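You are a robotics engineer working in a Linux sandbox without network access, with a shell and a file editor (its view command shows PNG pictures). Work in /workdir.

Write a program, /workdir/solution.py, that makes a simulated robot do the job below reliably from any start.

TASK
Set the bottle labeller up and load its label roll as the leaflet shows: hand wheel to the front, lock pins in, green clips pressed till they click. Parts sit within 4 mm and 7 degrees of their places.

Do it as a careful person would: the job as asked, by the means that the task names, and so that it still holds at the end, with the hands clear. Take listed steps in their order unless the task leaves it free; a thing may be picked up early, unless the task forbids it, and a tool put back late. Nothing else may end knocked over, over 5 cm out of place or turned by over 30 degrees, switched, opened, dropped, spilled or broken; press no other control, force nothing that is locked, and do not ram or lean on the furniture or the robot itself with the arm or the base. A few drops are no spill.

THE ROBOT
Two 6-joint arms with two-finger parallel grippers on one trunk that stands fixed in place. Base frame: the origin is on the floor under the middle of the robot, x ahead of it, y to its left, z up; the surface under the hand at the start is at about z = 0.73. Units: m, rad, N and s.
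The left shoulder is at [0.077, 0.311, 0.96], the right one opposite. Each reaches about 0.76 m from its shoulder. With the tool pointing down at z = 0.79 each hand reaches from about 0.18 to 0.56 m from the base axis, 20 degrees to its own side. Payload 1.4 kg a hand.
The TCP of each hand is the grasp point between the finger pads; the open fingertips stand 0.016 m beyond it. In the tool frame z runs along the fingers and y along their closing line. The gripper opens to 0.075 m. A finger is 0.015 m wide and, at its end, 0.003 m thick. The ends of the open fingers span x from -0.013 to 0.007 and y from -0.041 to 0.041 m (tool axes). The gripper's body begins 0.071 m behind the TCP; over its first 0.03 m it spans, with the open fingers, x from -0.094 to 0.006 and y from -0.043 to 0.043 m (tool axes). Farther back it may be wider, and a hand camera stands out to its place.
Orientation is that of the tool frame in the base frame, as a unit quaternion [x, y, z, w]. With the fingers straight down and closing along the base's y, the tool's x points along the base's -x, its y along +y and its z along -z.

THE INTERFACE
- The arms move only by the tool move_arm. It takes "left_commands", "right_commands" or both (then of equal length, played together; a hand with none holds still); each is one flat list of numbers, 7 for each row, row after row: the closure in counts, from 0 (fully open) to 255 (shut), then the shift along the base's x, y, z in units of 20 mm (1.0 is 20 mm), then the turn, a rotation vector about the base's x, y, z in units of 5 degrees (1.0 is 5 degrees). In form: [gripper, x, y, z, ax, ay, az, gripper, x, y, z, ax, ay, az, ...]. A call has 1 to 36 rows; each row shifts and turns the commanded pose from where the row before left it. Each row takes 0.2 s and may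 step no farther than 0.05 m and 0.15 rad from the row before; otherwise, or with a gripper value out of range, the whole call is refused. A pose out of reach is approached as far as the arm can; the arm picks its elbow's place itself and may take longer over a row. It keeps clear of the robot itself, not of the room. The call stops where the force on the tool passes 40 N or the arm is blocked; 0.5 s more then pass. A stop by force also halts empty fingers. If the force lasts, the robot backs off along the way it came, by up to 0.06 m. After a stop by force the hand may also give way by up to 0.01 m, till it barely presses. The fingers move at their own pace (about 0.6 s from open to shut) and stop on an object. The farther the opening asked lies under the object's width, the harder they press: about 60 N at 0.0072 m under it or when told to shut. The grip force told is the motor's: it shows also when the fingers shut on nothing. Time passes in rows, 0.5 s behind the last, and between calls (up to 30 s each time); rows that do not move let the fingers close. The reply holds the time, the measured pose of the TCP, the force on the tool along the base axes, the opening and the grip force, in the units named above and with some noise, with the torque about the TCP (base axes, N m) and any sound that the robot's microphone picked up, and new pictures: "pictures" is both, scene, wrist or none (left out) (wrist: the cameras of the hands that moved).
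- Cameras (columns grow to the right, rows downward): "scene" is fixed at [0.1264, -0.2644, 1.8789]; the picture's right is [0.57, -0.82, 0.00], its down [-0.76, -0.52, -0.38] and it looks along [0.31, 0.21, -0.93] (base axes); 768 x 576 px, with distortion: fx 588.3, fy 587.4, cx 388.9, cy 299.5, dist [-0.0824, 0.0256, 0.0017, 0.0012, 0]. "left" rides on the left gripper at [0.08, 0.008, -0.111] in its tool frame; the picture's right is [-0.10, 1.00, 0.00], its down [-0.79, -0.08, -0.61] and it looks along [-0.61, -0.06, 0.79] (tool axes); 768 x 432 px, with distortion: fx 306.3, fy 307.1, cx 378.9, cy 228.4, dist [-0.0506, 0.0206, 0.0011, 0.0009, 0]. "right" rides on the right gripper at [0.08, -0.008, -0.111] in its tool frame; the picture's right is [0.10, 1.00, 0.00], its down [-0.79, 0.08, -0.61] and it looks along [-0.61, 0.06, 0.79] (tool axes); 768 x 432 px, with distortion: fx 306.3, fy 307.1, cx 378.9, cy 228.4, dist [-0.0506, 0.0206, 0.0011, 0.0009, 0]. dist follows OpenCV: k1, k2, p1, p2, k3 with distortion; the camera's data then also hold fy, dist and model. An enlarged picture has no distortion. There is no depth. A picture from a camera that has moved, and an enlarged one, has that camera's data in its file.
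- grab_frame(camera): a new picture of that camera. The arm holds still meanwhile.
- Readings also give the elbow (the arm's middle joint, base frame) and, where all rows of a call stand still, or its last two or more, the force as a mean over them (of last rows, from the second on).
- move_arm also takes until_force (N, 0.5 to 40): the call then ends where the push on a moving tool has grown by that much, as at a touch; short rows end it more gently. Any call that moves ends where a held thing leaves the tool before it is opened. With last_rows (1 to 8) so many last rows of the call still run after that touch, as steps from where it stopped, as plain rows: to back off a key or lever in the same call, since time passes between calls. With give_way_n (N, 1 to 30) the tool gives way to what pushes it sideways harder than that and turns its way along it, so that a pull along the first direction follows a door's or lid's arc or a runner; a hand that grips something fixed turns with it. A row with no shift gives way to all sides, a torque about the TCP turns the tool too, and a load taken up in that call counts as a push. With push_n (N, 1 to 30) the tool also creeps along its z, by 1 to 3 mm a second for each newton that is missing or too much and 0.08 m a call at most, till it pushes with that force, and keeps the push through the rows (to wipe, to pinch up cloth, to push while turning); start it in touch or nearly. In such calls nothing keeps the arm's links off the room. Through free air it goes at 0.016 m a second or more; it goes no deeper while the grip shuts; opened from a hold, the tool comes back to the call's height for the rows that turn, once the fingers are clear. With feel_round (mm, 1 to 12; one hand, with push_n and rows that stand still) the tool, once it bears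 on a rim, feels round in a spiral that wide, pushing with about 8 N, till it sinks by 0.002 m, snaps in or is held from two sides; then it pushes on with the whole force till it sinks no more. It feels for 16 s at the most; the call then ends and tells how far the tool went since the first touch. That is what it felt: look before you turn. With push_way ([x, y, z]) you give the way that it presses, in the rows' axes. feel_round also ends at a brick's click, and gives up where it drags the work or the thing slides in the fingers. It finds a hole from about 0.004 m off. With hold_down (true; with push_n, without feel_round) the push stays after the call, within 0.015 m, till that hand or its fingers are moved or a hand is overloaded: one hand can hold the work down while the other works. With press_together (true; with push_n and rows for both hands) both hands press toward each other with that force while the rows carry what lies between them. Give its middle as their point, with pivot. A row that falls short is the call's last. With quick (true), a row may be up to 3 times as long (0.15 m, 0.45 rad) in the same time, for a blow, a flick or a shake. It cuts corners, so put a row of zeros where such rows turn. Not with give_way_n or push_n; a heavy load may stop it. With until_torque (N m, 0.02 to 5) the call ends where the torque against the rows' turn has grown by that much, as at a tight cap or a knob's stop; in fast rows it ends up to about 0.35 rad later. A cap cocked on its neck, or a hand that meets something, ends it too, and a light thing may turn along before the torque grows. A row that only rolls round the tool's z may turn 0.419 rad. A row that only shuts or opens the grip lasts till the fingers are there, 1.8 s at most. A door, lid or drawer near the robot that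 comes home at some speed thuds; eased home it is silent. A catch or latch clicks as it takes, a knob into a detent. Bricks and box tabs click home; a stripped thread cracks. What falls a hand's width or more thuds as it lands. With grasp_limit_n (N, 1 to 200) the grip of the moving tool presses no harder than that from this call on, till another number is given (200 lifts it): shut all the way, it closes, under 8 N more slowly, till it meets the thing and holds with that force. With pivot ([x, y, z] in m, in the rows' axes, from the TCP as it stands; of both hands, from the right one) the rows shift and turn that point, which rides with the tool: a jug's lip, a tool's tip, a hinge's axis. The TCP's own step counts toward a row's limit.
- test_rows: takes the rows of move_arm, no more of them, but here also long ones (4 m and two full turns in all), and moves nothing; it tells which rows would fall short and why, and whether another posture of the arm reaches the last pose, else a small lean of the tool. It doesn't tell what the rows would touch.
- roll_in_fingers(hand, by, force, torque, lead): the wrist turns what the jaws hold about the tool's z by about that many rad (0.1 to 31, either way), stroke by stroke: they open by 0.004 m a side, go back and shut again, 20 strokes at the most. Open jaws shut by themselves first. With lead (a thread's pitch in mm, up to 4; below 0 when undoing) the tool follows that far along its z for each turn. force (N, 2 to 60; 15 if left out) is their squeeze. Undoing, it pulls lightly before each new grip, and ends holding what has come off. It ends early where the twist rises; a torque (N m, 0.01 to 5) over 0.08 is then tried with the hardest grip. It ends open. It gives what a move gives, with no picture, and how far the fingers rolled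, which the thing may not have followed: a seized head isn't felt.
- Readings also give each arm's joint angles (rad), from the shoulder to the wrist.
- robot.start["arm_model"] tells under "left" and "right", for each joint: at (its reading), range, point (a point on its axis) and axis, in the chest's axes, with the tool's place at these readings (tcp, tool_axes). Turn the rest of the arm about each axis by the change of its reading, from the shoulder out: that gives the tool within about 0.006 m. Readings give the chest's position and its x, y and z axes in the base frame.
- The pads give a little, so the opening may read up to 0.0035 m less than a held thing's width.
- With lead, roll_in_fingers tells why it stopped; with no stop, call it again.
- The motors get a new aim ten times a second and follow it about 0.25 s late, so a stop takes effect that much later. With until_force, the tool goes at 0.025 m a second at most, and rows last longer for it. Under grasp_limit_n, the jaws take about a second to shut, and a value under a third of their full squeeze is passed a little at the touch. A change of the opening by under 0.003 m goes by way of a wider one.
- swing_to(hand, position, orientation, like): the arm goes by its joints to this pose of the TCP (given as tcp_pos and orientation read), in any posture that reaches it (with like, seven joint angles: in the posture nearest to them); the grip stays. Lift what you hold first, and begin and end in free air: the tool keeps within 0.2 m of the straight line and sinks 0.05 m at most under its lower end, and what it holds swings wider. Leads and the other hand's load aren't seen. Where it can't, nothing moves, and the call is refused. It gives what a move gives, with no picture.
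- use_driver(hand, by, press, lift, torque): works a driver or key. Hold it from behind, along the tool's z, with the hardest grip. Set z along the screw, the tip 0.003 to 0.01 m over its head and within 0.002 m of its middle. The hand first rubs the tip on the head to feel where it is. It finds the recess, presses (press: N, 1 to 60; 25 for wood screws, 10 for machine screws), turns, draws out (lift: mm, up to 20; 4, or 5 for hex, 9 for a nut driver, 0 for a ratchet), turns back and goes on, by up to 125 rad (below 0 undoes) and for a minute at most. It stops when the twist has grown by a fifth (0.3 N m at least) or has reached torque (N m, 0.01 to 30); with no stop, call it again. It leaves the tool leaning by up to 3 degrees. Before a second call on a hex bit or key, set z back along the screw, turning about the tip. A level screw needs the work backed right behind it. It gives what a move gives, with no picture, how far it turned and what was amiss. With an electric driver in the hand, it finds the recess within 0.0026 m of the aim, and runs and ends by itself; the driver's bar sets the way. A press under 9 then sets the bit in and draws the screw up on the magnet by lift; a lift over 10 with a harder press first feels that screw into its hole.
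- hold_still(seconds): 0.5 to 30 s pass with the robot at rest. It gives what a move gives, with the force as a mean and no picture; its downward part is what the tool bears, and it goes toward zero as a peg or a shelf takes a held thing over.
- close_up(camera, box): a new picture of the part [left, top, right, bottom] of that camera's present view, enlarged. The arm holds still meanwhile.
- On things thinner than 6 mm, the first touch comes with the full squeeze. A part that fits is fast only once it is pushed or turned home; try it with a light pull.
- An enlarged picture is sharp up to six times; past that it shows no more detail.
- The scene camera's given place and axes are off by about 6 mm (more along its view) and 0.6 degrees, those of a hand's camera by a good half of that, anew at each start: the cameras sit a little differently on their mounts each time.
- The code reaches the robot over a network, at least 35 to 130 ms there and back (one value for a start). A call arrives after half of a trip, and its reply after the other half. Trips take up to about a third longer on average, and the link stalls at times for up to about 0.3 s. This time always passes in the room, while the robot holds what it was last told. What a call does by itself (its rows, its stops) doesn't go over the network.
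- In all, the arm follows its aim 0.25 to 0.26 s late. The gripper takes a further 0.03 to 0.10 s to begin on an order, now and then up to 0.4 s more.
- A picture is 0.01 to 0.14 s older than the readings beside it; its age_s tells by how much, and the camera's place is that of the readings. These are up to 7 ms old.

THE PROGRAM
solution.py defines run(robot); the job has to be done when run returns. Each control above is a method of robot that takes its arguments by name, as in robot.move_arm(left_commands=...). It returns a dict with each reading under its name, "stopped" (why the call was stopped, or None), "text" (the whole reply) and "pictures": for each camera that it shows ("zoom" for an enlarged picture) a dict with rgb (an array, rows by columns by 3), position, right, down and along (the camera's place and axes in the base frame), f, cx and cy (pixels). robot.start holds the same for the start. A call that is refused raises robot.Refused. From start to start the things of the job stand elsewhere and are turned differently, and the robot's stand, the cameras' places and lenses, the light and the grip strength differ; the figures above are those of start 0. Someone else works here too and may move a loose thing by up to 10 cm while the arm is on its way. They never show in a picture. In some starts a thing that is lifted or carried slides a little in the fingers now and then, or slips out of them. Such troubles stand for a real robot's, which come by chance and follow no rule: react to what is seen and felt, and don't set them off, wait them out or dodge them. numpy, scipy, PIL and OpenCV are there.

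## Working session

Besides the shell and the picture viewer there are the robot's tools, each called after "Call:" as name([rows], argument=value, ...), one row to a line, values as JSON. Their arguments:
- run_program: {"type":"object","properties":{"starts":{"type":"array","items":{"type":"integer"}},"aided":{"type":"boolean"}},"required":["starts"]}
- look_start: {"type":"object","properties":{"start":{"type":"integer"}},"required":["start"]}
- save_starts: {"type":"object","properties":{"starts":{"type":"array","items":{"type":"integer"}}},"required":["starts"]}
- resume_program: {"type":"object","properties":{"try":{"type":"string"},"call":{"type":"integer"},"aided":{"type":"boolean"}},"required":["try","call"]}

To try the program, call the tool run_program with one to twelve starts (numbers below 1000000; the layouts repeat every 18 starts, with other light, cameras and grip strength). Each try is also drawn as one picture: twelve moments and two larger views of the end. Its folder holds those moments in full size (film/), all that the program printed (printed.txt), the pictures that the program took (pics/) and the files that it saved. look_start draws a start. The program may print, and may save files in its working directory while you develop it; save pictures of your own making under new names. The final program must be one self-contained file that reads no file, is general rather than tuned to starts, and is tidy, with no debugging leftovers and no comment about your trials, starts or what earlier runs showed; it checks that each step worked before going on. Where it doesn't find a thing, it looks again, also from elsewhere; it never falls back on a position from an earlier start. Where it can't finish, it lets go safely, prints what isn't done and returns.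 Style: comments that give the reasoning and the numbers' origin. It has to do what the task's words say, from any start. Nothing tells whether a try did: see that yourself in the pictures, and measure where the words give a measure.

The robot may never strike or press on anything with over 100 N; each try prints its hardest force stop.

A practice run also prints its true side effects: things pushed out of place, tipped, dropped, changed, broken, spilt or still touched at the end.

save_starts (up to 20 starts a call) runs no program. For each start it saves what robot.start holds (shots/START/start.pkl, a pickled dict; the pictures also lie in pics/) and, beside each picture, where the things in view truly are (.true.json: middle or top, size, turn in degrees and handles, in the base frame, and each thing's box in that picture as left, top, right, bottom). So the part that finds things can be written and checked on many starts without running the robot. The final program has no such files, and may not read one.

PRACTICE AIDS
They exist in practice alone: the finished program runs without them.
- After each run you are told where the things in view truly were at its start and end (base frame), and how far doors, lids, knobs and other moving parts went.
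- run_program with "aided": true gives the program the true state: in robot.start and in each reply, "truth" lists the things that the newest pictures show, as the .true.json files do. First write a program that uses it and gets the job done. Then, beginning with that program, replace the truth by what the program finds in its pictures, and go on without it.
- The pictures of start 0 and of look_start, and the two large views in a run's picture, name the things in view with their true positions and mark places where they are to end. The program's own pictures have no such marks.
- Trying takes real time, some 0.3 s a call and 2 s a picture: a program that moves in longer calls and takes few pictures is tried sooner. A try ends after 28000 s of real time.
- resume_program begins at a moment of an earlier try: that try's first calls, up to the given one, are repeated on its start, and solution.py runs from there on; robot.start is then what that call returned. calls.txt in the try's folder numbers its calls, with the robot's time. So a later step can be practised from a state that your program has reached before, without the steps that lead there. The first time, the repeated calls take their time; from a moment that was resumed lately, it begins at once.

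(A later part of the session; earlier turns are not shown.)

```bash
cd /workdir; cat src/40_vision.py src/50_arm.py
```

```text
# ---------------------------------------------------------------------------------------------
# Vision: shapes are fitted to the edges and colours of a picture
# ---------------------------------------------------------------------------------------------

class Picture:
    BINS = 8        # edge directions told apart

    def __init__(self, data):
        axes = np.column_stack([data['right'], data['down'], data['along']])
        self.given = pose(data['position'], Rotation.from_matrix(axes).as_matrix())
        self.rgb = np.ascontiguousarray(data['rgb'])
        self.size = np.array(self.rgb.shape[1::-1])
        self.focal = np.array([data['f'], data.get('fy', data['f'])], float)
        self.centre = np.array([data['cx'], data['cy']], float)
        self.dist = np.array(data.get('dist', np.zeros(5)), float)
        self.masks = {}

    def project(self, points):
        """Pixels of points in the camera's frame; what is behind it lands outside the picture."""
        depth = np.maximum(points[..., 2], 1e-3)
        x, y = (np.clip(points[..., k] / depth, -2, 2) for k in (0, 1))
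        k1, k2, p1, p2 = self.dist[:4]
        r2 = x * x + y * y
        gain = 1 + (k1 + k2 * r2) * r2
        bent = [x * gain + 2 * p1 * x * y + p2 * (r2 + 2 * x * x),
                y * gain + 2 * p2 * x * y + p1 * (r2 + 2 * y * y)]
        return np.stack(bent, -1) * self.focal + self.centre

    def rays(self, pixels):
        K = np.array([[self.focal[0], 0, self.centre[0]], [0, self.focal[1], self.centre[1]], [0, 0, 1]])
        flat = cv2.undistortPoints(np.asarray(pixels, float).reshape(-1, 1, 2), K, self.dist)[:, 0]
        return np.column_stack([flat, np.ones(len(flat))])

    def inside(self, pixels, border=3):
        return ((pixels >= border) & (pixels < self.size - 1 - border)).all(-1)

    @cached_property
    def gradients(self):
        """Slopes of log brightness and of two colour ratios: they don't change with the exposure."""
        smooth = cv2.GaussianBlur(self.rgb.astype(np.float32), (0, 0), 0.9)
        r, g, b = cv2.split(np.log(smooth + 0.2 * smooth.mean()))
        channels = cv2.merge([0.3 * r + 0.55 * g + 0.15 * b, r - g, 0.8 * (b - g)])
        return [cv2.Scharr(channels, cv2.CV_32F, *order) / 32 for order in ((1, 0), (0, 1))]

    @cached_property
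    def grain(self):
        """The slope that noise alone gives: most of a picture is smooth."""
        gx, gy = (g[::3, ::3] for g in self.gradients)
        return max(float(np.sqrt(np.median((gx * gx + gy * gy).sum(2)))), 0.003)

    @cached_property
    def edge_distances(self):
        """For each direction, how far every pixel is from the nearest edge that runs that way."""
        gx, gy = self.gradients
        xx, yy, xy = ((a * b).sum(2) for a, b in ((gx, gx), (gy, gy), (gx, gy)))
        angle = 0.5 * np.arctan2(2 * xy, xx - yy)
        slope = np.sqrt(xx + yy) * (100 / self.grain)
        dx, dy = (np.clip(slope * f(angle), -3e4, 3e4).astype(np.int16) for f in (np.cos, np.sin))
        edges = cv2.Canny(dx, dy, 220, 350, L2gradient=True) > 0
        turn = angle * self.BINS / np.pi
        maps = []
        for k in range(self.BINS):
            alike = np.abs((turn - k + self.BINS / 2) % self.BINS - self.BINS / 2) < 0.95
            maps.append(cv2.distanceTransform((~(edges & alike)).astype(np.uint8), cv2.DIST_L2, 3))
        return np.minimum(np.stack(maps), 1e3)

    @cached_property
    def hsv(self):
        """Hue (degrees), saturation, and brightness as a multiple of the picture's bright parts."""
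        smooth = cv2.GaussianBlur(self.rgb.astype(np.float32), (0, 0), 0.8)
        hue, saturation, value = cv2.split(cv2.cvtColor(smooth, cv2.COLOR_RGB2HSV))
        return hue, saturation, value / np.percentile(value[::4, ::4], 85)

    def mask(self, colour):
        if colour not in self.masks:
            hue, saturation, value = self.hsv
            (middle, width), (pale, rich), (dark, bright) = COLOURS[colour]
            self.masks[colour] = ((np.abs((hue - middle + 180) % 360 - 180) <= width)
                                  & (saturation >= pale) & (saturation <= rich)
                                  & (value >= dark) & (value <= bright))
        return self.masks[colour]


class Body:
    def __init__(self, shape, T, margin=0.7 * MM):
        self.shape, self.T = shape, T
        self.margin = margin        # how much more than itself it may hide of other things

    def at(self, T):
        return Body(self.shape, T, self.margin)


class Marks:
    """The visible edge samples of some bodies in one picture, in the camera's frame."""

    def __init__(self, picture, camera, bodies, others, spacing, most):
        eye = camera[:3, 3]
        columns = []
        for body in bodies:
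            point, tangent, out, colour, faced = body.shape.samples(apply(inv(body.T), eye))
            T = inv(camera) @ body.T
            columns.append((apply(T, point[faced]), tangent[faced] @ T[:3, :3].T,
                            out[faced] @ T[:3, :3].T, colour[faced]))
        point, tangent, out, colour = (np.concatenate(c) for c in zip(*columns))
        pixel = picture.project(point)
        run = picture.project(point + Shape.STEP * MM * tangent) - pixel
        length = np.linalg.norm(run, axis=1) * (picture.inside(pixel) & (point[:, 2] > 0.03))
        spacing = max(spacing, length.sum() / (1.6 * most))
        keep = np.flatnonzero(np.diff(np.floor(np.cumsum(length) / spacing), prepend=0) > 0)

        def clear_of(hiding, keep, margin=None):
            for body in hiding:
                T = inv(body.T) @ camera
                keep = keep[~body.shape.hides(apply(T, point[keep]), T[:3, 3], margin or body.margin)]
            return keep

        shown = clear_of(bodies, keep, -0.3 * MM)
        keep = clear_of(others, shown)
        self.seen = np.mean(length > 0) * len(keep) / max(len(shown), 1)       # the share that is in plain view
        self.picture, self.point, self.pixel = picture, point[keep], pixel[keep]
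        self.normal = unit(run[keep])[:, ::-1] * (1, -1)
        side = ((picture.project(self.point + MM * out[keep]) - self.pixel) * self.normal).sum(1)
        self.normal[side < 0] *= -1
        self.outline = side != 0
        self.colour = np.where(self.outline, colour[keep], 0).astype(int)

    def jacobian(self, pivot):
        """How the samples move across their edges, in pixels, for a shift and a turn about the pivot."""
        n = self.normal * self.picture.focal / self.point[:, 2:]
        g = np.column_stack([n, -(n * self.point[:, :2]).sum(1) / self.point[:, 2]])
        return np.hstack([g, np.cross(self.point - pivot, g)])

    def scores(self, deltas, pivot, blur):
        """Mean agreement with the picture, 0 to about 1, for each of many trial motions."""
        R = Rotation.from_rotvec(deltas[:, 3:]).as_matrix().astype(np.float32)
        points = (self.point - pivot).astype(np.float32) @ R.transpose(0, 2, 1)
        pixel = self.picture.project(points + (pivot + deltas[:, None, :3]).astype(np.float32))

        def index(at):
            at = np.clip(at + 0.5, 0, self.picture.size - 1).astype(np.int32)
            return at[..., 1], at[..., 0]

        bins = np.round(np.arctan2(self.normal[:, 1], self.normal[:, 0]) * Picture.BINS / np.pi)
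        distance = self.picture.edge_distances[(bins.astype(int) % Picture.BINS, *index(pixel))]
        score = np.exp(-0.5 * (distance / blur) ** 2)
        for colour in set(self.colour) - {0}:
            own = self.colour == colour
            mask, step = self.picture.mask(colour), self.normal[own] * np.clip(blur, 2.5, 6)
            within, beyond = (mask[index(pixel[:, own] + side * step)] for side in (-1, 1))
            score[:, own] += within * (1 - 0.5 * beyond) - 0.5
        return np.where(self.picture.inside(pixel), score, 0.2).mean(1)

    def crossings(self, reach):
        """Edges across each sample's normal: their offsets in pixels and their strengths, 0 to 1."""
        steps = np.arange(-reach - 1, reach + 2)
        tangent = self.normal[:, ::-1] * (1, -1)
        line = self.pixel[:, None] + steps[:, None] * self.normal[:, None]
        gx, gy = (sum(cv2.remap(g, (line + s * tangent[:, None]).astype(np.float32), None, cv2.INTER_LINEAR)
                      for s in (-1.5, 0, 1.5)) / 3 for g in self.picture.gradients)
        across, along = (np.linalg.norm(gx * d[:, :1, None] + gy * d[:, 1:, None], axis=2)
                         for d in (self.normal, tangent))
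        before, here, after = across[:, :-2], across[:, 1:-1], across[:, 2:]
        peak = (here > before) & (here >= after) & (along[:, 1:-1] < 0.6 * here)
        offset = steps[1:-1] + 0.5 * (before - after) / np.minimum(before - 2 * here + after, -1e-9)
        rise = np.maximum(here / self.picture.grain - 1.5, 0)
        return np.where(peak, offset, 0), peak * rise / (rise + 3)


class View:
    """Pictures taken from one place, the camera's pose, and the bodies that ride with the camera."""
    SCATTER = 2.0       # px; an edge is found to 0.5 px, but neighbouring samples share their bias
    FAIR_SHARE = 0.62   # a true match has about 0.9 of its samples on edges, a false one up to 0.5

    def __init__(self, pictures, camera, riders=()):
        self.pictures, self.camera, self.riders = pictures, camera, list(riders)    # riders: in its frame

    def _frame(self, bodies, covariance, pivot):
        pivot = bodies[0].T[:3, 3] if pivot is None else pivot
        B = np.kron(np.eye(2), self.camera[:3, :3])
        return apply(inv(self.camera), pivot), B, B.T @ covariance @ B

    def _marks(self, picture, bodies, motion, others, spacing, most):
        placed = [body.at(self.camera @ motion @ inv(self.camera) @ body.T) for body in bodies]
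        riders = [rider.at(self.camera @ rider.T) for rider in self.riders]
        return Marks(picture, self.camera, placed, [*others, *riders], spacing, most)

    def seen(self, body, others):
        return self._marks(self.pictures[0], [body], np.eye(4), others, 2, 200).seen

    def clear(self, points, others):
        """Which points are in the picture and not hidden?"""
        clear = self.pictures[0].inside(self.pictures[0].project(apply(inv(self.camera), points)))
        for body in [*others, *(rider.at(self.camera @ rider.T) for rider in self.riders)]:
            T = inv(body.T)
            clear[clear] = ~body.shape.hides(apply(T, points[clear]), apply(T, self.camera[:3, 3]), body.margin)
        return clear

    def tint(self, body, others, colour):
        """How much of what is seen of a body has this colour."""
        points = apply(body.T, body.shape.filling)
        picture = self.pictures[-1]
        pixels = picture.project(apply(inv(self.camera), points[self.clear(points, others)]))
        pixels = pixels[picture.inside(pixels)].round().astype(int)
        return picture.mask(colour)[pixels[:, 1], pixels[:, 0]].sum() / max(len(pixels), 20)

    def search(self, bodies, covariance, others=(), pivot=None, picture=0):
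        """The rigid motion of the bodies, within the covariance, that matches the picture best, and its
        score. Random trials are narrowed down as the edges are blurred less and less."""
        pivot, _, prior = self._frame(bodies, covariance, pivot)
        marks = self._marks(self.pictures[picture], bodies, np.eye(4), others, 3, 220)
        if len(marks.point) < 12:
            return np.eye(4), 0.0
        rng = np.random.default_rng(0)
        J = marks.jacobian(pivot)
        stiffness, weight = J.T @ J / len(J), np.linalg.inv(prior)
        wander = np.sqrt(np.trace(stiffness @ prior))
        blurs = [b for b in (9, 6, 4, 2.7) if b < wander / 1.5] + [1.8, 1.3]

        def rate(deltas, blur):
            return marks.scores(deltas, pivot, blur) - 0.003 * ((deltas @ weight) * deltas).sum(1)

        best = rng.standard_normal((int(np.clip(80 * wander, 200, 2500)), 6)) @ np.linalg.cholesky(prior).T
        best[0] = 0
        best = best[np.argsort(-rate(best, blurs[0]))]
        for level, blur in enumerate(blurs):
            best = best[:max(24 >> level, 4)]
            root = np.linalg.cholesky(np.linalg.inv(2 * weight + stiffness * 8 / blur ** 2))
            for _ in range(4):
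                trials = best[:, None] + rng.standard_normal((len(best), 24, 6)) @ root.T
                trials[:, 0] = best
                rates = rate(trials.reshape(-1, 6), blur).reshape(len(best), -1)
                best = trials[np.arange(len(best)), rates.argmax(1)][np.argsort(-rates.max(1))]
        # A few edges match anywhere, so what is mostly hidden scores less.
        return self.camera @ twist(best[0], pivot) @ inv(self.camera), float(rates.max()) * min(marks.seen / 0.6, 1)

    def refine(self, bodies, covariance, others=(), pivot=None, start=None):
        """Robust least squares on the edges. Returns the motion, its covariance, the share of the samples
        that lie on an edge, and their number."""
        pivot, B, prior = self._frame(bodies, covariance, pivot)
        # Blur and light make a thing look a little thicker or thinner. That is a seventh unknown, or it
        # would be taken for a change of distance.
        weight = block_diag(np.linalg.inv(prior), (0.15 * MM) ** -2)
        delta = np.zeros(6)
        if start is not None:
            motion = inv(self.camera) @ start @ self.camera
            delta = np.r_[apply(motion, pivot) - pivot, rotvec(motion[:3, :3])]
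        for widths in ((3, 2.2, 1.6), (1.6, 1.3, 1.1), (1.1, 1.1)):
            marks = [self._marks(p, bodies, twist(delta, pivot), others, 3, 700) for p in self.pictures]
            marks = [m for m in marks if len(m.point)]
            if sum(len(m.point) for m in marks) < 12:
                return np.eye(4), covariance, 0.0, 0
            scale = np.concatenate([m.picture.focal[0] / m.point[:, 2] for m in marks])     # px a metre
            J = np.column_stack([np.vstack([m.jacobian(pivot + delta[:3]) for m in marks]),
                                 scale * np.concatenate([m.outline for m in marks])])
            offset, strength = (np.vstack(c) for c in zip(*(m.crossings(7) for m in marks)))
            slack = np.hypot(0.9, 0.25 * MM * scale)        # bevels and model errors grow with the scale
            step, rows = np.zeros(7), np.arange(len(J))
            for width in widths:
                miss = (offset - (J @ step)[:, None]) / (width * slack[:, None])
                merit = strength * np.exp(-0.5 * miss ** 2)
                choice = merit.argmax(1)
                w = merit[rows, choice] / (self.SCATTER * slack) ** 2
                information = weight + J.T @ (J * w[:, None])
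                step = np.linalg.solve(information, J.T @ (w * offset[rows, choice]) - weight[:, :6] @ delta)
            delta = np.r_[delta[:3] + step[:3], rotvec(rot(step[3:6]) @ rot(delta[3:]))]
        share = float(np.mean(merit[rows, choice] > 0.15))
        return (self.camera @ twist(delta, pivot) @ inv(self.camera),
                B @ np.linalg.inv(information)[:6, :6] @ B.T, share, len(J))

    def fit(self, bodies, covariance, others=(), pivot=None):
        start, _ = self.search(bodies, covariance, others, pivot)
        return self.refine(bodies, covariance, others, pivot, start)

    def seek(self, shape, rests, places, doubt, others=(), blur=4):
        """The likeliest poses, with their scores, of a shape that lies in one of these ways and places."""
        picture, camera = self.pictures[0], self.camera
        found = []
        cells = np.unique(np.floor(places[:, :2] / 0.1), axis=0, return_inverse=True)[1].ravel()
        for cell in set(cells):         # within 10 cm the same edges are in view
            spots = places[cells == cell]
            middle = spots.mean(0)
            deltas = np.pad((spots - middle) @ camera[:3, :3], ((0, 0), (0, 3)))
            for rest in rests:
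                marks = Marks(picture, camera, [Body(shape, shifted(rest, middle))], (), 3, 70)
                if len(marks.point) >= 12:
                    scores = marks.scores(deltas, np.zeros(3), blur)
                    found.append((scores.max(), shifted(rest, spots[scores.argmax()])))
        rated = []
        for coarse, T in sorted(found, key=lambda row: -row[0])[:10]:
            if coarse > 0.45:
                motion, score = self.search([Body(shape, T)], doubt, others)
                rated.append((score, motion @ T))
        return sorted(rated, key=lambda row: -row[0])

    def locate(self, shape, rests, places, doubt, others=(), blur=4):
        """The pose of a large thing, most of which has to be in view; or None."""
        for _, T in self.seek(shape, rests, places, doubt, others, blur)[:2]:
            motion, _, share, count = self.refine([Body(shape, T)], doubt, others)
            note('locate', share, count, (motion @ T)[:3, 3] / MM)
            if share > self.FAIR_SHARE and count > 250:
                return motion @ T
        return None


# ---------------------------------------------------------------------------------------------
# Arms: kinematics, and moves that allow for the joints' friction
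# ---------------------------------------------------------------------------------------------

class Chain:
    """Kinematics from the robot's arm model, for many postures at once."""
    JOINTS = [0, 1, 3, 4, 5, 6]     # the model's third joint is fixed
    LEVER = np.array([1, 1, 1, 0.2, 0.2, 0.2])      # m a radian: weighs turns against shifts
    # With a straighter elbow the tool strays centimetres from its readings; from EASY on it keeps to them.
    STRAIGHTEST, EASY = 0.65, 1.15

    def __init__(self, model, tcp):
        self.at, self.limits, point, axis = (np.array(model[key], float)[self.JOINTS]
                                             for key in ('at', 'range', 'point', 'axis'))
        self.limits[2, 0] = self.STRAIGHTEST
        self.point = point + np.array(tcp) - model['tcp']
        self.axis = unit(axis)
        self.cross = np.array([skew(a) for a in self.axis])
        self.tool = pose(tcp, Rotation.from_matrix(np.transpose(model['tool_axes'])).as_matrix())

    def forward(self, q):
        """Tool poses and Jacobians."""
        turn = (np.asarray(q) - self.at)[..., None, None]
        links = np.zeros((*turn.shape[:-2], 4, 4))
        links[..., :3, :3] = np.eye(3) + np.sin(turn) * self.cross + (1 - np.cos(turn)) * (self.cross @ self.cross)
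        links[..., :3, 3] = self.point - (links[..., :3, :3] @ self.point[..., None])[..., 0]
        links[..., 3, 3] = 1
        for k in range(1, 6):
            links[..., k, :, :] = links[..., k - 1, :, :] @ links[..., k, :, :]
        T = links[..., 5, :, :] @ self.tool
        axes = (links[..., :3, :3] @ self.axis[..., None])[..., 0]
        points = (links[..., :3, :3] @ self.point[..., None])[..., 0] + links[..., :3, 3]
        J = np.concatenate([np.cross(axes, T[..., None, :3, 3] - points), axes], -1)
        return T, J.swapaxes(-1, -2)

    def inverse(self, T, seed=None):
        """Postures for tool poses, and how far each stays inside the joint limits (-1: out of reach)."""
        T = np.asarray(T)
        q = np.broadcast_to(self.at if seed is None else seed, (*T.shape[:-2], 6)).copy()
        if seed is None:
            out, home = T[..., :3, 3] - self.point[0], self.tool[:3, 3] - self.point[0]
            q[..., 0] += np.arctan2(out[..., 1], out[..., 0]) - np.arctan2(home[1], home[0])
            q[..., 5] = 0
        for _ in range(30):
            F, J = self.forward(q)
            R = T[..., :3, :3] @ F[..., :3, :3].swapaxes(-1, -2)
            sine = (R - R.swapaxes(-1, -2))[..., [2, 0, 1], [1, 2, 0]]
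            angle = np.arctan2(np.linalg.norm(sine, axis=-1), np.einsum('...ii', R) - 1)
            miss = np.concatenate([T[..., :3, 3] - F[..., :3, 3], unit(sine) * angle[..., None]], -1) * self.LEVER
            J = J * self.LEVER[:, None]
            step = np.linalg.solve(J.swapaxes(-1, -2) @ J + 1e-5 * np.eye(6), J.swapaxes(-1, -2) @ miss[..., None])[..., 0]
            step *= np.minimum(1, 0.5 / np.abs(step).max(-1, keepdims=True, initial=1e-9))
            q, before = np.clip(q + step, *self.limits.T), q
            if np.abs(q - before).max() < 1e-4:
                break
        room = np.minimum(q - self.limits[:, 0], self.limits[:, 1] - q).min(-1)
        return q, np.where(np.abs(miss).max(-1) < 3e-4, room, -1)


class Arm:
    """A joint is a soft spring with dry friction: it stays put until its aim is a dead band away, and then
    trails the aim by that much. Slow ramps make it jump, but short kicks move it by a few mrad."""
    BAND = np.array([8, 28, 14, 26, 18, 15]) * 1e-3         # rad, measured in slow moves to and fro
    KICK = np.array([13, 45, 27, 39, 31, 26]) * 1e-3        # rad; one row of this just starts a joint
    SCATTER = np.array([1, 3, 3.5, 3, 1.5, 2]) * 1e-3       # rad, of the step that a kick gives
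    STIFFNESS = np.array([80, 80, 80, 10, 10, 10])          # N m a radian, measured by pressing on the table
    SUBSETS = (np.arange(1, 64)[:, None] >> np.arange(6)) % 2
    SHAKE = np.array([(1, 0, 0, 0, -1, 1), (0, 0.3, -0.5, 1, 0, 0), (-1, 0, 0, 0, 1, -1), (0, -0.3, 0.5, -1, 0, 0),
                      (1, 0, 0, 0, -1, -1), (0, 0.3, -0.5, 1, 0, 0), (-1, 0, 0, 0, 1, 1), (0, -0.3, 0.5, -1, 0, 0)])
    SPAN = 0.0752       # m between the open fingers

    def __init__(self, robot, side):
        self.robot, self.side = robot, side
        self.chain = Chain(robot.start['arm_model'][side], robot.start[side + '_tcp_pos'])
        self.closure = 0
        self.snaps = 0                  # how many the microphone has picked up
        self.read(robot.start)
        self.aim = self.q.copy()
        self.sag = np.zeros(6)          # aim less angle in the middle of the dead band
        self.kick = self.KICK.copy()

    def read(self, reply):
        """The angles come in steps of 1 mrad; the TCP's reading, in 0.1 mm, refines them."""
        self.reply = reply
        q = np.array(reply[self.side + '_joint angles'])[Chain.JOINTS]
        T, J = self.chain.forward(q)
        miss = reply[self.side + '_tcp_pos'] - T[:3, 3]
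        self.q = q + J[:3].T @ np.linalg.solve(J[:3] @ J[:3].T + 0.05 * np.eye(3), miss)
        self.T, self.J = self.chain.forward(self.q)
        self.gap = reply[self.side + '_finger_gap']

    def call(self, control, **arguments):
        reply = getattr(self.robot, control)(**arguments)
        self.snaps += 'snap' in str(reply.get('heard'))
        return reply

    def play(self, aims):
        """Send the joints through these aims, one a row, or more rows where a step is too long."""
        path = [self.aim]
        for aim in aims:
            aim = np.clip(aim, *(self.chain.limits + (0.01, -0.01)).T)
            speed = self.chain.forward(np.linspace(path[-1], aim, 9))[1] @ (aim - path[-1])
            count = int(np.max(np.linalg.norm(speed.reshape(-1, 2, 3), axis=2) / (0.045, 0.14))) + 1
            path += list(np.linspace(path[-1], aim, count + 1)[1:])
        poses = self.chain.forward(path)[0]
        rows = [[self.closure, *difference(b, a) / np.repeat([20 * MM, 5 * DEG], 3)] for a, b in zip(poses, poses[1:])]
        self.aim = path[-1]
        for first in range(0, len(rows), 36):
            commands = {self.side + '_commands': np.ravel(rows[first:first + 36]).tolist()}
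            self.read(self.call('move_arm', **commands, pictures='none'))
            if self.reply['stopped']:
                self.aim, self.sag = self.q.copy(), np.zeros(6)     # a stop sets the aim back to the arm
                return False
        return True

    def follow(self, postures):
        """Through free air, one posture a row. Each aim leads by the dead band, and ends in its middle."""
        path = np.vstack([self.q, postures])
        lead = self.BAND * np.clip(np.diff(path, axis=0) / (0.05 * self.BAND), -1, 1)
        last = path[-1] + self.sag
        if not self.play([*(path[1:] + self.sag + lead), last + lead[-1], last]):
            raise Mishap('the %s arm was stopped on its way' % self.side)
        swept = np.abs(path[-1] - path[max(len(path) - 5, 0)]) > self.BAND
        self.sag += 0.5 * swept * np.clip(path[-1] - self.q, -self.BAND, self.BAND)

    def settle(self, target, tolerance, tries=12):
        """Kick the joints until the tool's pose is within the tolerance (a covariance) of that posture's.
        Each time only those joints are kicked that promise more than their scatter spoils."""
        sag, kick, idle = self.sag.copy(), self.kick.copy(), 0
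        for _ in range(tries):
            miss = target - self.q
            H = self.J.T @ np.linalg.solve(tolerance, self.J)
            if miss @ H @ miss < 1:
                return True
            blocks = H * self.SUBSETS[:, None] * self.SUBSETS[:, :, None] + np.eye(6)
            steps = np.linalg.solve(blocks, (self.SUBSETS * (H @ miss))[..., None])[..., 0]
            costs = ((miss - steps) @ H * (miss - steps)).sum(1) + self.SUBSETS @ (self.SCATTER ** 2 * np.diag(H))
            step = steps[costs.argmin()]
            step *= min(1, 8 * MM / np.linalg.norm(self.J[:3] @ step), 0.04 / np.abs(step).max())
            side, before = np.sign(step), self.q
            self.play([before + self.sag + side * self.kick + step, before + self.sag + step])
            # What a joint fell short by moves that edge of its dead band.
            gone = side * (self.q - before)
            short = np.where(gone < 0.0007, np.maximum(np.abs(step), 0.15 * self.BAND), np.abs(step) - gone)
            short = 0.3 * np.abs(side) * np.clip(short, -0.7 * self.BAND, 0.7 * self.BAND)
            self.sag = np.clip(self.sag + side * short, sag - self.BAND, sag + self.BAND)
            self.kick = np.clip(self.kick + short, 0.7 * self.KICK, 1.5 * self.KICK)
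            idle = idle + 1 if (target - self.q) @ H @ (target - self.q) > 0.9 * miss @ H @ miss else 0
            if idle == 5:
                break
        self.sag, self.kick = sag, kick         # something may be in the way, so these kicks taught nothing
        self.relax()
        return False

    def shove(self, postures, force, point, shake=1.0):
        """Through the postures while a point that rides with the tool pushes with this force. The joints
        shake by so many dead bands, which lets chamfers and walls guide the tool."""
        push = self.J.T @ np.r_[force, np.cross(point - self.T[:3, 3], force)] / self.STIFFNESS
        lead = self.BAND * np.clip((postures[-1] - self.q + push) / (0.3 * self.BAND), -1, 1) * (1, 1, 1, 0.5, 0.5, 0.5)
        aims = [q + self.sag + lead + push * min((k + 1) / 3, 1)
                + shake * self.BAND * self.SHAKE[k % len(self.SHAKE)] for k, q in enumerate(postures)]
        return self.play([*aims, postures[-1] + self.sag + lead + push])

    def relax(self, rows=1):
        self.play([self.q + self.sag] * rows)

    def open_to(self, gap, rows=3):
        self.closure = float(np.clip(255 * (1 - gap / self.SPAN), 0, 255))
        self.play([self.aim] * rows)
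```

```bash
cd /workdir; cat src/55_bench.py src/60_hand.py
```

```text
# ---------------------------------------------------------------------------------------------
# The bench: what stands where, and what room that leaves a hand
# ---------------------------------------------------------------------------------------------

TABLE = 0.73
DOWN = np.diag([-1.0, 1, -1])           # the tool pointing down, closing along y
PAD = np.array([-2, 0, 8]) * MM         # the point between the pads that is laid on a part


@lru_cache(maxsize=None)
def hand_points(gap):
    """Points on a hand that is open by so many mm, in the tool frame, and the room that each one needs."""
    edges = finger_shape(gap).edges[::4, :3]
    lower, upper = ([-94, -gap / 2 - 24, -101], [7, gap / 2 + 24, -53])
    blocks = [(lower, upper), ([-50, -45, -200], [50, 45, -101]), ([55, -24, -135], [100, 24, -98])]   # wrist, camera
    grids = [np.stack(np.meshgrid(*np.linspace(a, b, 5).T), -1).reshape(-1, 3) * MM for a, b in blocks]
    points = np.vstack([edges, *grids])
    return points, 1 * MM + 0.06 * np.linalg.norm((points - PAD)[:, ::2], axis=1)


def upright(kind, T, like):
    """A round part's pose, turned about its axis to be as near to another as can be."""
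    if kind.axis is None:
        return T
    return pose(T[:3, 3], turn_between(like[:3, :3] @ kind.axis, T[:3, :3] @ kind.axis) @ like[:3, :3])


def box_of(shape, T):
    return apply(T, shape.middle + shape.half * np.array([(x, y, z) for x in (-1, 1) for y in (-1, 1) for z in (-1, 1)]))


def grid(x, y, step):
    return np.stack(np.meshgrid(np.arange(*x, step), np.arange(*y, step), [TABLE]), -1).reshape(-1, 3)


class Thing(Body):
    def __init__(self, kind, T):
        super().__init__(kind.shape, T, 1.5 * MM)
        self.kind = kind
        self.fitted = False     # it is part of the labeller now


class Bench:
    # Behind the labeller stand a basket and the leaflet; the hands keep out of this space (mm).
    BACK = Shape().block((165, 400), (-150, 220), (0, 110)).block((215, 400), (-600, -150), (0, 110))

    def __init__(self):
        self.base, self.boards, self.things = None, [], []

    def landmarks(self):
        return [self.base, *self.boards] if self.base else []

    def labeller(self):
        return [self.base, *(thing for thing in self.things if thing.fitted and thing.kind is PLATE)]

    def bodies(self, without=()):
        return [body for body in (*self.landmarks(), *self.things) if body not in without]

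    def missing(self):
        """The kinds of which not all are found. What stands in holders comes with its board."""
        awaited = [kind for shape, parts in BOARDS if all(board.shape is not shape for board in self.boards) for kind, _ in parts]
        return [kind for kind in KINDS if kind not in awaited and sum(thing.kind is kind for thing in self.things) < kind.count]

    def floor(self, points):
        """The points, set down on the table or on the board that lies there."""
        points = np.array(points) * (1, 1, 0) + TABLE * EZ
        for body in self.landmarks():
            on = (np.abs(apply(inv(body.T), points) - body.shape.middle) < body.shape.half)[:, :2].all(1)
            points[on, 2] = TABLE + (DECK if body is self.base else BOARD) * MM
        return points

    def room(self, points, without=()):
        """How far each point is from the table and the things, as far as that is under 6 cm."""
        flat = points.reshape(-1, 3)
        room = np.minimum(flat[:, 2] - TABLE, 0.06)
        for body in [*self.bodies(without), Body(self.BACK, self.base.T)] if self.base else []:
            local = apply(inv(body.T), flat)
            near = np.flatnonzero((np.abs(local - body.shape.middle) < body.shape.half + 0.06).all(1))
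            room[near] = np.minimum(room[near], body.shape.distance(local[near]))
        return room.reshape(points.shape[:-1])

    def spare(self, tools, gap, without=()):
        """For each pose of the fingers, the least room that the hand has beyond what it needs."""
        points, needed = hand_points(round(gap / MM))
        return (self.room(points @ tools[:, :3, :3].swapaxes(1, 2) + tools[:, None, :3, 3], without) - needed).min(1)

    def unsunk(self, view, kind, T, slack=0):
        """One view tells distance poorly. What seems sunk into the floor is in truth nearer to the camera."""
        corners, ray = apply(T, kind.shape.corners), view.camera[:3, 3] - T[:3, 3]
        return shifted(T, ray / ray[2] * max(np.max(self.floor(corners)[:, 2] - corners[:, 2]) - slack, 0))

    def inspect(self, view, thing, doubt, least=View.FAIR_SHARE, seen=0.25):
        """Correct a lying part's pose. Was it there? None if less than that share of it is in view."""
        kind, others = thing.kind, self.bodies([thing])
        if view.seen(thing, others) < seen:
            return None
        if kind is PEEL and thing.T[2, 2] > 0.9:
            # It is seen edge on, which tells little of its height and tilt; but what it stands on fixes them.
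            known = spread((50, 50, 0.5), (50, 0.3, 50), thing.T[:3, :3])
            doubt = np.linalg.inv(np.linalg.inv(doubt) + np.linalg.inv(known))
        ways = [thing]
        if kind in (PLATE, ORANGE_ROLLER) and not thing.fitted:
            ways.append(thing.at(thing.T @ pose(rotation=rot(np.pi * EZ))))
        (start, score), body = max(((view.search([way], doubt, others), way) for way in ways), key=lambda row: row[0][1])
        motion, _, share, count = view.refine([body], doubt, others, start=start)
        T = upright(kind, motion @ body.T, body.T)
        note('sight', kind.name, share, count, 'score', score, 'seen', view.seen(thing.at(T), others), 'tint',
             *(view.tint(thing.at(T), others, c) for c in (kind.colour or WHITE, WHITE)), T[:3, 3] / MM,
             difference(T, thing.T) / np.repeat([MM, DEG], 3))
        if share > least:
            thing.T = self.unsunk(view, kind, T, 2 * MM)
        return bool(share > least)

    def find_boards(self, view):
        for shape, parts in BOARDS:
            if all(board.shape is not shape for board in self.boards):
                places = grid(self.base.T[0, 3] + np.array([-0.15, 0.1]), view.camera[1, 3] + np.array([-0.25, 0.25]), 0.008)
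                rests = [pose(rotation=self.base.T[:3, :3] @ rot(EZ * yaw * DEG)) for yaw in range(-20, 21, 4)]
                T = view.locate(shape, rests, places, spread((6, 6, 0.5), (0.1, 0.1, 2)), self.bodies(), blur=5)
                if T is not None:
                    self.boards.append(Body(shape, T))
                    self.things += [Thing(kind, T @ pose(np.array(place) * MM)) for kind, place in parts]

    def follow_boards(self, view):
        """The boards lie loose and get nudged, and the parts on them go along."""
        for board in self.boards:
            motion, _, share, count = view.refine([board], spread((1.5, 1.5, 0.01), (0.01, 0.01, 0.4)), self.bodies([board]))
            if share > view.FAIR_SHARE and count > 150:
                for thing in self.things:
                    if board.shape.distance(apply(inv(board.T), [thing.T[:3, 3]])) < 0.045 and not thing.fitted:
                        thing.T = motion @ thing.T
                board.T = motion @ board.T

    def candidates(self, view, kind):
        """Where in the view a part of this kind may lie, the likeliest poses first."""
        picture, eye = view.pictures[0], view.camera[:3, 3]
        places = self.floor(grid(self.base.T[0, 3] + np.array([-0.25, 0.2]), eye[1] + np.array([-0.24, 0.24]), 0.005))
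        middles = places + min(kind.shape.half) * EZ
        likely = view.clear(middles, ())
        if kind.colour:
            tinted = cv2.dilate(picture.mask(kind.colour).astype(np.uint8), np.ones((15, 15)))
            likely[likely] = tinted[tuple(picture.project(apply(inv(view.camera), middles[likely]))[:, ::-1].astype(int).T)]
        if not likely.any():
            return []
        # The right colour inside the outline adds about 0.2 to a score.
        least = 0.75 if kind.shape.edges[:, 12].any() else 0.62
        chosen = []
        for score, T in view.seek(kind.shape, kind.rests(), places[likely], spread((4, 4, 2.5), (3, 3, 5)), self.bodies()):
            if score > least and all(np.linalg.norm(difference(T, other) * Chain.LEVER) > 0.03 for other in chosen):
                chosen.append(T)
        return [self.unsunk(view, kind, T, 1 * MM) for T in chosen[:4]]

    def overlaps(self, thing):
        """Would the part be inside something else?"""
        points = apply(thing.T, thing.shape.filling)
        return any(np.mean(body.shape.distance(apply(inv(body.T), points)) < 0) > 0.25 for body in self.bodies())


# ---------------------------------------------------------------------------------------------
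# Hands: where the tool truly is, what its camera sees, and where it may go
# ---------------------------------------------------------------------------------------------

def retreat(tools):
    """The way up from a grip: it slants back with the hand, which spares reach."""
    return unit(EZ - tools[..., :3, 2])


class Drift:
    """How the tool's true pose differs from the read one: a Gaussian process over the postures."""
    REACH = np.array([0.6, 0.5, 0.5, 0.6, 0.6, 1.5])        # rad over which the error changes

    def __init__(self, chain):
        self.chain = chain
        self.postures, self.errors, self.noises = [], [], []

    def _kernel(self, a, b):
        def factors(postures):
            # A shift of the whole arm, a shift in the tool's frame, and turns about the joints' axes.
            T, J = self.chain.forward(postures)
            F = np.zeros((len(T), 6, 12))
            F[:, :3, :3], F[:, :3, 3:6] = 8 * MM * np.eye(3), 3 * MM * T[:, :3, :3]
            F[:, 3:, 6:] = J[:, 3:] * np.array([1, 1, 1, 2, 2.5, 5]) * DEG
            return F.reshape(-1, 12)
        apart = (((np.array(a)[:, None] - np.array(b)) / self.REACH) ** 2).sum(2)
        return (factors(a) @ factors(b).T + np.kron(np.exp(-0.5 * apart), spread(5, 1.2))
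                + np.kron(np.exp(-20 * apart), spread(0.7, 0.2)))

    def add(self, q, error, noise):
        self.postures, self.errors, self.noises = (old[-39:] + [new] for old, new in zip(
            (self.postures, self.errors, self.noises), (q, error, noise)))
        # Load and play change the error between visits, so the newest look counts the most.
        stale = [noise + min(age, 6) * spread(0.4, 0.1) for age, noise in enumerate(self.noises[::-1])][::-1]
        self.inverse = np.linalg.inv(self._kernel(self.postures, self.postures) + block_diag(*stale))

    def at(self, q):
        """The error and its covariance."""
        prior = self._kernel([q], [q])
        if not self.postures:
            return np.zeros(6), prior
        link = self._kernel([q], self.postures)
        gain = link @ self.inverse
        return gain @ np.ravel(self.errors), prior - gain @ link.T


class Hand(Arm):
    """Its pose is reckoned from its camera; the fingers and what they hold are measured in the pictures."""

    def __init__(self, robot, side, bench):
        super().__init__(robot, side)
        self.bench = bench
        self.mount = inv(self.T) @ Picture(robot.start['pictures'][side]).given
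        self.drift = Drift(self.chain)
        self.fingers = np.eye(4)                # in the tool's frame
        self.fingers_known = False
        self.held = None
        self.hold, self.grip = None, None       # the part in the tool's frame; the fingers as meant in the part's
        self.unladen, self.taken_at = None, None

    def play(self, aims):
        done = super().play(aims)
        if self.held and self.gap < max(self.held.kind.width - 8 * MM, 1.5 * MM):
            thing, self.held = self.held, None
            self.bench.things.remove(thing)
            raise Mishap('the %s slipped out of the fingers' % thing.kind.name)
        return done

    def tool(self, q=None):
        q = self.q if q is None else q
        return moved(self.chain.forward(q)[0], self.drift.at(q)[0])

    def posture(self, tool, seed=None):
        """The reading at which the tool truly has this pose, and its room within the joint limits."""
        q, room = self.chain.inverse(tool, seed)
        for _ in range(2):
            q, room = self.chain.inverse(moved(tool, -self.drift.at(q)[0]), q)
        return q, room

    def view(self, zoom=None):
        """A picture, and an enlarged one of the middle of these points."""
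        wide = Picture(self.call('grab_frame', camera=self.side)['pictures'][self.side])
        camera, pictures = self.tool() @ self.mount, [wide]
        if zoom is not None:
            pixels = wide.project(apply(inv(camera), zoom))
            half = wide.size / 2 * np.clip(np.max((np.ptp(pixels, axis=0) + 70) / wide.size), 0.2, 0.6)
            middle = np.clip((pixels.min(0) + pixels.max(0)) / 2, half, wide.size - half)
            box = np.r_[middle - half, middle + half].astype(int).tolist()
            pictures.append(Picture(self.call('close_up', camera=self.side, box=box)['pictures']['zoom']))
        riders = [Body(finger_shape(self.gap / MM), inv(self.mount) @ self.fingers, 1 * MM)]
        if self.held:
            riders.append(Body(self.held.shape, inv(self.mount) @ self.hold, 2 * MM))
        return View(pictures, camera, riders)

    def find_fingers(self, view):
        """The camera sits a few mm off its given place, which the open fingers in its picture reveal."""
        alone = View(view.pictures, self.mount)
        doubt = spread(1, 0.1) if self.fingers_known else spread(4, 0.35)
        motion, _, share, _ = alone.fit([Body(view.riders[0].shape, self.fingers)], doubt, pivot=self.mount[:3, 3])
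        note('fingers', share, apply(motion @ self.fingers, (0, 0, 0)) / MM)
        if share > 0.5:
            self.fingers, self.fingers_known = motion @ self.fingers, True
            view.riders[0].T = inv(self.mount) @ self.fingers

    def bearings(self, view, landmarks):
        """Fit the landmarks to learn where the camera truly is."""
        others = self.bench.bodies([*landmarks, self.held])
        tool = self.tool()
        doubt = 2 * self.drift.at(self.q)[1] + spread(1.5, 0.4)
        motion, covariance, share, count = view.fit(landmarks, doubt, others, tool[:3, 3])
        note('bearings', share, count, difference(inv(motion) @ tool, tool) / np.repeat([MM, DEG], 3))
        if share < 0.58 or count < 60:
            return False
        self.drift.add(self.q, difference(inv(motion) @ tool, self.T), covariance + spread(0.05, 0.02))
        view.camera = self.tool() @ self.mount
        return True

    def find_held(self, view, doubt):
        """Fit what the fingers hold; the doubt is in its own axes. If that matches poorly, it may have slid far."""
        tool = view.camera @ inv(self.mount)
        alone = View(view.pictures, self.mount, view.riders[:1])
        others = [Body(body.shape, inv(tool) @ body.T, 1.5 * MM) for body in self.bench.bodies([self.held])]
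        B = np.kron(np.eye(2), self.hold[:3, :3])
        best = 0, self.hold
        for hold, covariance, edge in ((self.hold, B @ doubt @ B.T, 0),
                                       (self.fingers @ inv(self.grip), spread((6, 1.5, 6), (3, 12, 3)), 0.08)):
            if best[0] < 0.78:
                motion, _, share, count = alone.fit([Body(self.held.shape, hold)], covariance, others, apply(self.fingers, PAD))
                note('held', share, count, B.T @ difference(motion @ hold, self.hold) / np.repeat([MM, DEG], 3))
                best = max(best, (share - edge, motion @ hold), key=lambda row: row[0])
        if best[0] < 0.45:
            snap(view, [self.held.at(tool @ self.hold)], self.bench)
            raise Mishap('the %s is not seen in the fingers' % self.held.kind.name)
        self.hold = best[1]
        view.riders[1].T = inv(self.mount) @ self.hold

    def find_parts(self, view, kinds):
        """Look for the missing parts of these kinds, and check each find in an enlarged picture."""
        bench = self.bench
        for kind in (kind for kind in bench.missing() if kind in kinds):
            for thing in (Thing(kind, T) for T in bench.candidates(view, kind)):
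                if kind not in bench.missing() or bench.overlaps(thing) or view.seen(thing, bench.bodies()) < 0.45:
                    continue
                close = self.view(box_of(kind.shape, thing.T))
                if (bench.inspect(close, thing, spread((4, 4, 2.5), 3), least=0.7) and not bench.overlaps(thing)
                        and all(close.tint(thing, bench.bodies(), colour) > share for colour, share in kind.tints.items())):
                    note('FOUND', kind.name, thing.T[:3, 3] / MM, is_true(thing))
                    bench.things.append(thing)

    def let_go(self):
        thing, self.held, self.sag = self.held, None, self.unladen
        self.closure = 255 * max(1 - (thing.kind.width + 6 * MM) / self.SPAN, 0)
        self.relax(3)
        self.back_off(40 * MM)

    def back_off(self, distance):
        self.glide(shifted(self.tool(), distance * retreat(self.tool())))

    def glide(self, tool, step=6 * MM):
        """In a straight line."""
        start = self.tool()
        way = difference(tool, start)
        count = int(max(np.linalg.norm(way[:3]) / step, np.linalg.norm(way[3:]) / (6 * step))) + 1
        end = self.chain.forward(self.posture(tool, self.q)[0])[0]
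        way = difference(end, self.T)
        self.follow(self.chain.inverse([moved(self.T, way * (k + 1) / count) for k in range(count)], self.q)[0])

    def travel(self, target):
        """By the joints to a posture, over whatever is in the way."""
        points, needed = hand_points(round(self.gap / MM))
        if self.held:
            load = apply(self.hold, self.held.shape.corners[::3])
            points, needed = np.vstack([points, load]), np.r_[needed, np.full(len(load), 3 * MM)]
        ends = np.array([self.q, target])
        tools = self.chain.forward(ends)[0]
        best = None
        for height in TABLE + np.array([0, 0.1, 0.13, 0.16, 0.19, 0.22]):
            stops = [ends[0], *(self._raised(q, height) for q in ends), ends[1]]
            path = np.vstack([self._stretch(a, b) for a, b in zip(stops, stops[1:])])
            poses = np.array([self.tool(q) for q in path])
            spare = (self.bench.room(points @ poses[:, :3, :3].swapaxes(1, 2) + poses[:, None, :3, 3], [self.held])
                     - needed).min(1)
            # Fast moves cut corners by up to 2 cm; near the ends there may be less room than that.
            away = np.min([np.linalg.norm(poses[:, :3, 3] - T[:3, 3], axis=1) for T in tools], axis=0)
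            lack = np.max(np.minimum(0.025, 0.5 * away) - spare)
            if best is None or lack < best[0]:
                best = lack, path
            if lack <= 0:
                break
        self.follow(best[1])

    def _raised(self, q, height):
        """The posture with the tool at least this high, drawn in as far as the elbow needs it."""
        T = self.chain.forward(q)[0]
        inward = unit((self.chain.point[0] - T[:3, 3]) * (1, 1, 0))
        rise = max(height - T[2, 3], 0)
        postures, room = self.chain.inverse([shifted(T, rise * (EZ + k * inward)) for k in np.linspace(0, 1, 6)], q)
        return postures[np.argmax((room > 0) & (postures[:, 2] >= min(q[2], Chain.EASY) - 0.05))]

    def _stretch(self, start, end):
        """Postures on the line between two, a row apart."""
        speed = self.chain.forward(np.linspace(start, end, 5))[1] @ (end - start)
        count = int(np.max(np.linalg.norm(speed.reshape(-1, 2, 3), axis=2) / (0.025, 0.1)) + 0.99)
        return np.linspace(start, end, count + 1)[1:] if count else np.array([end])
```

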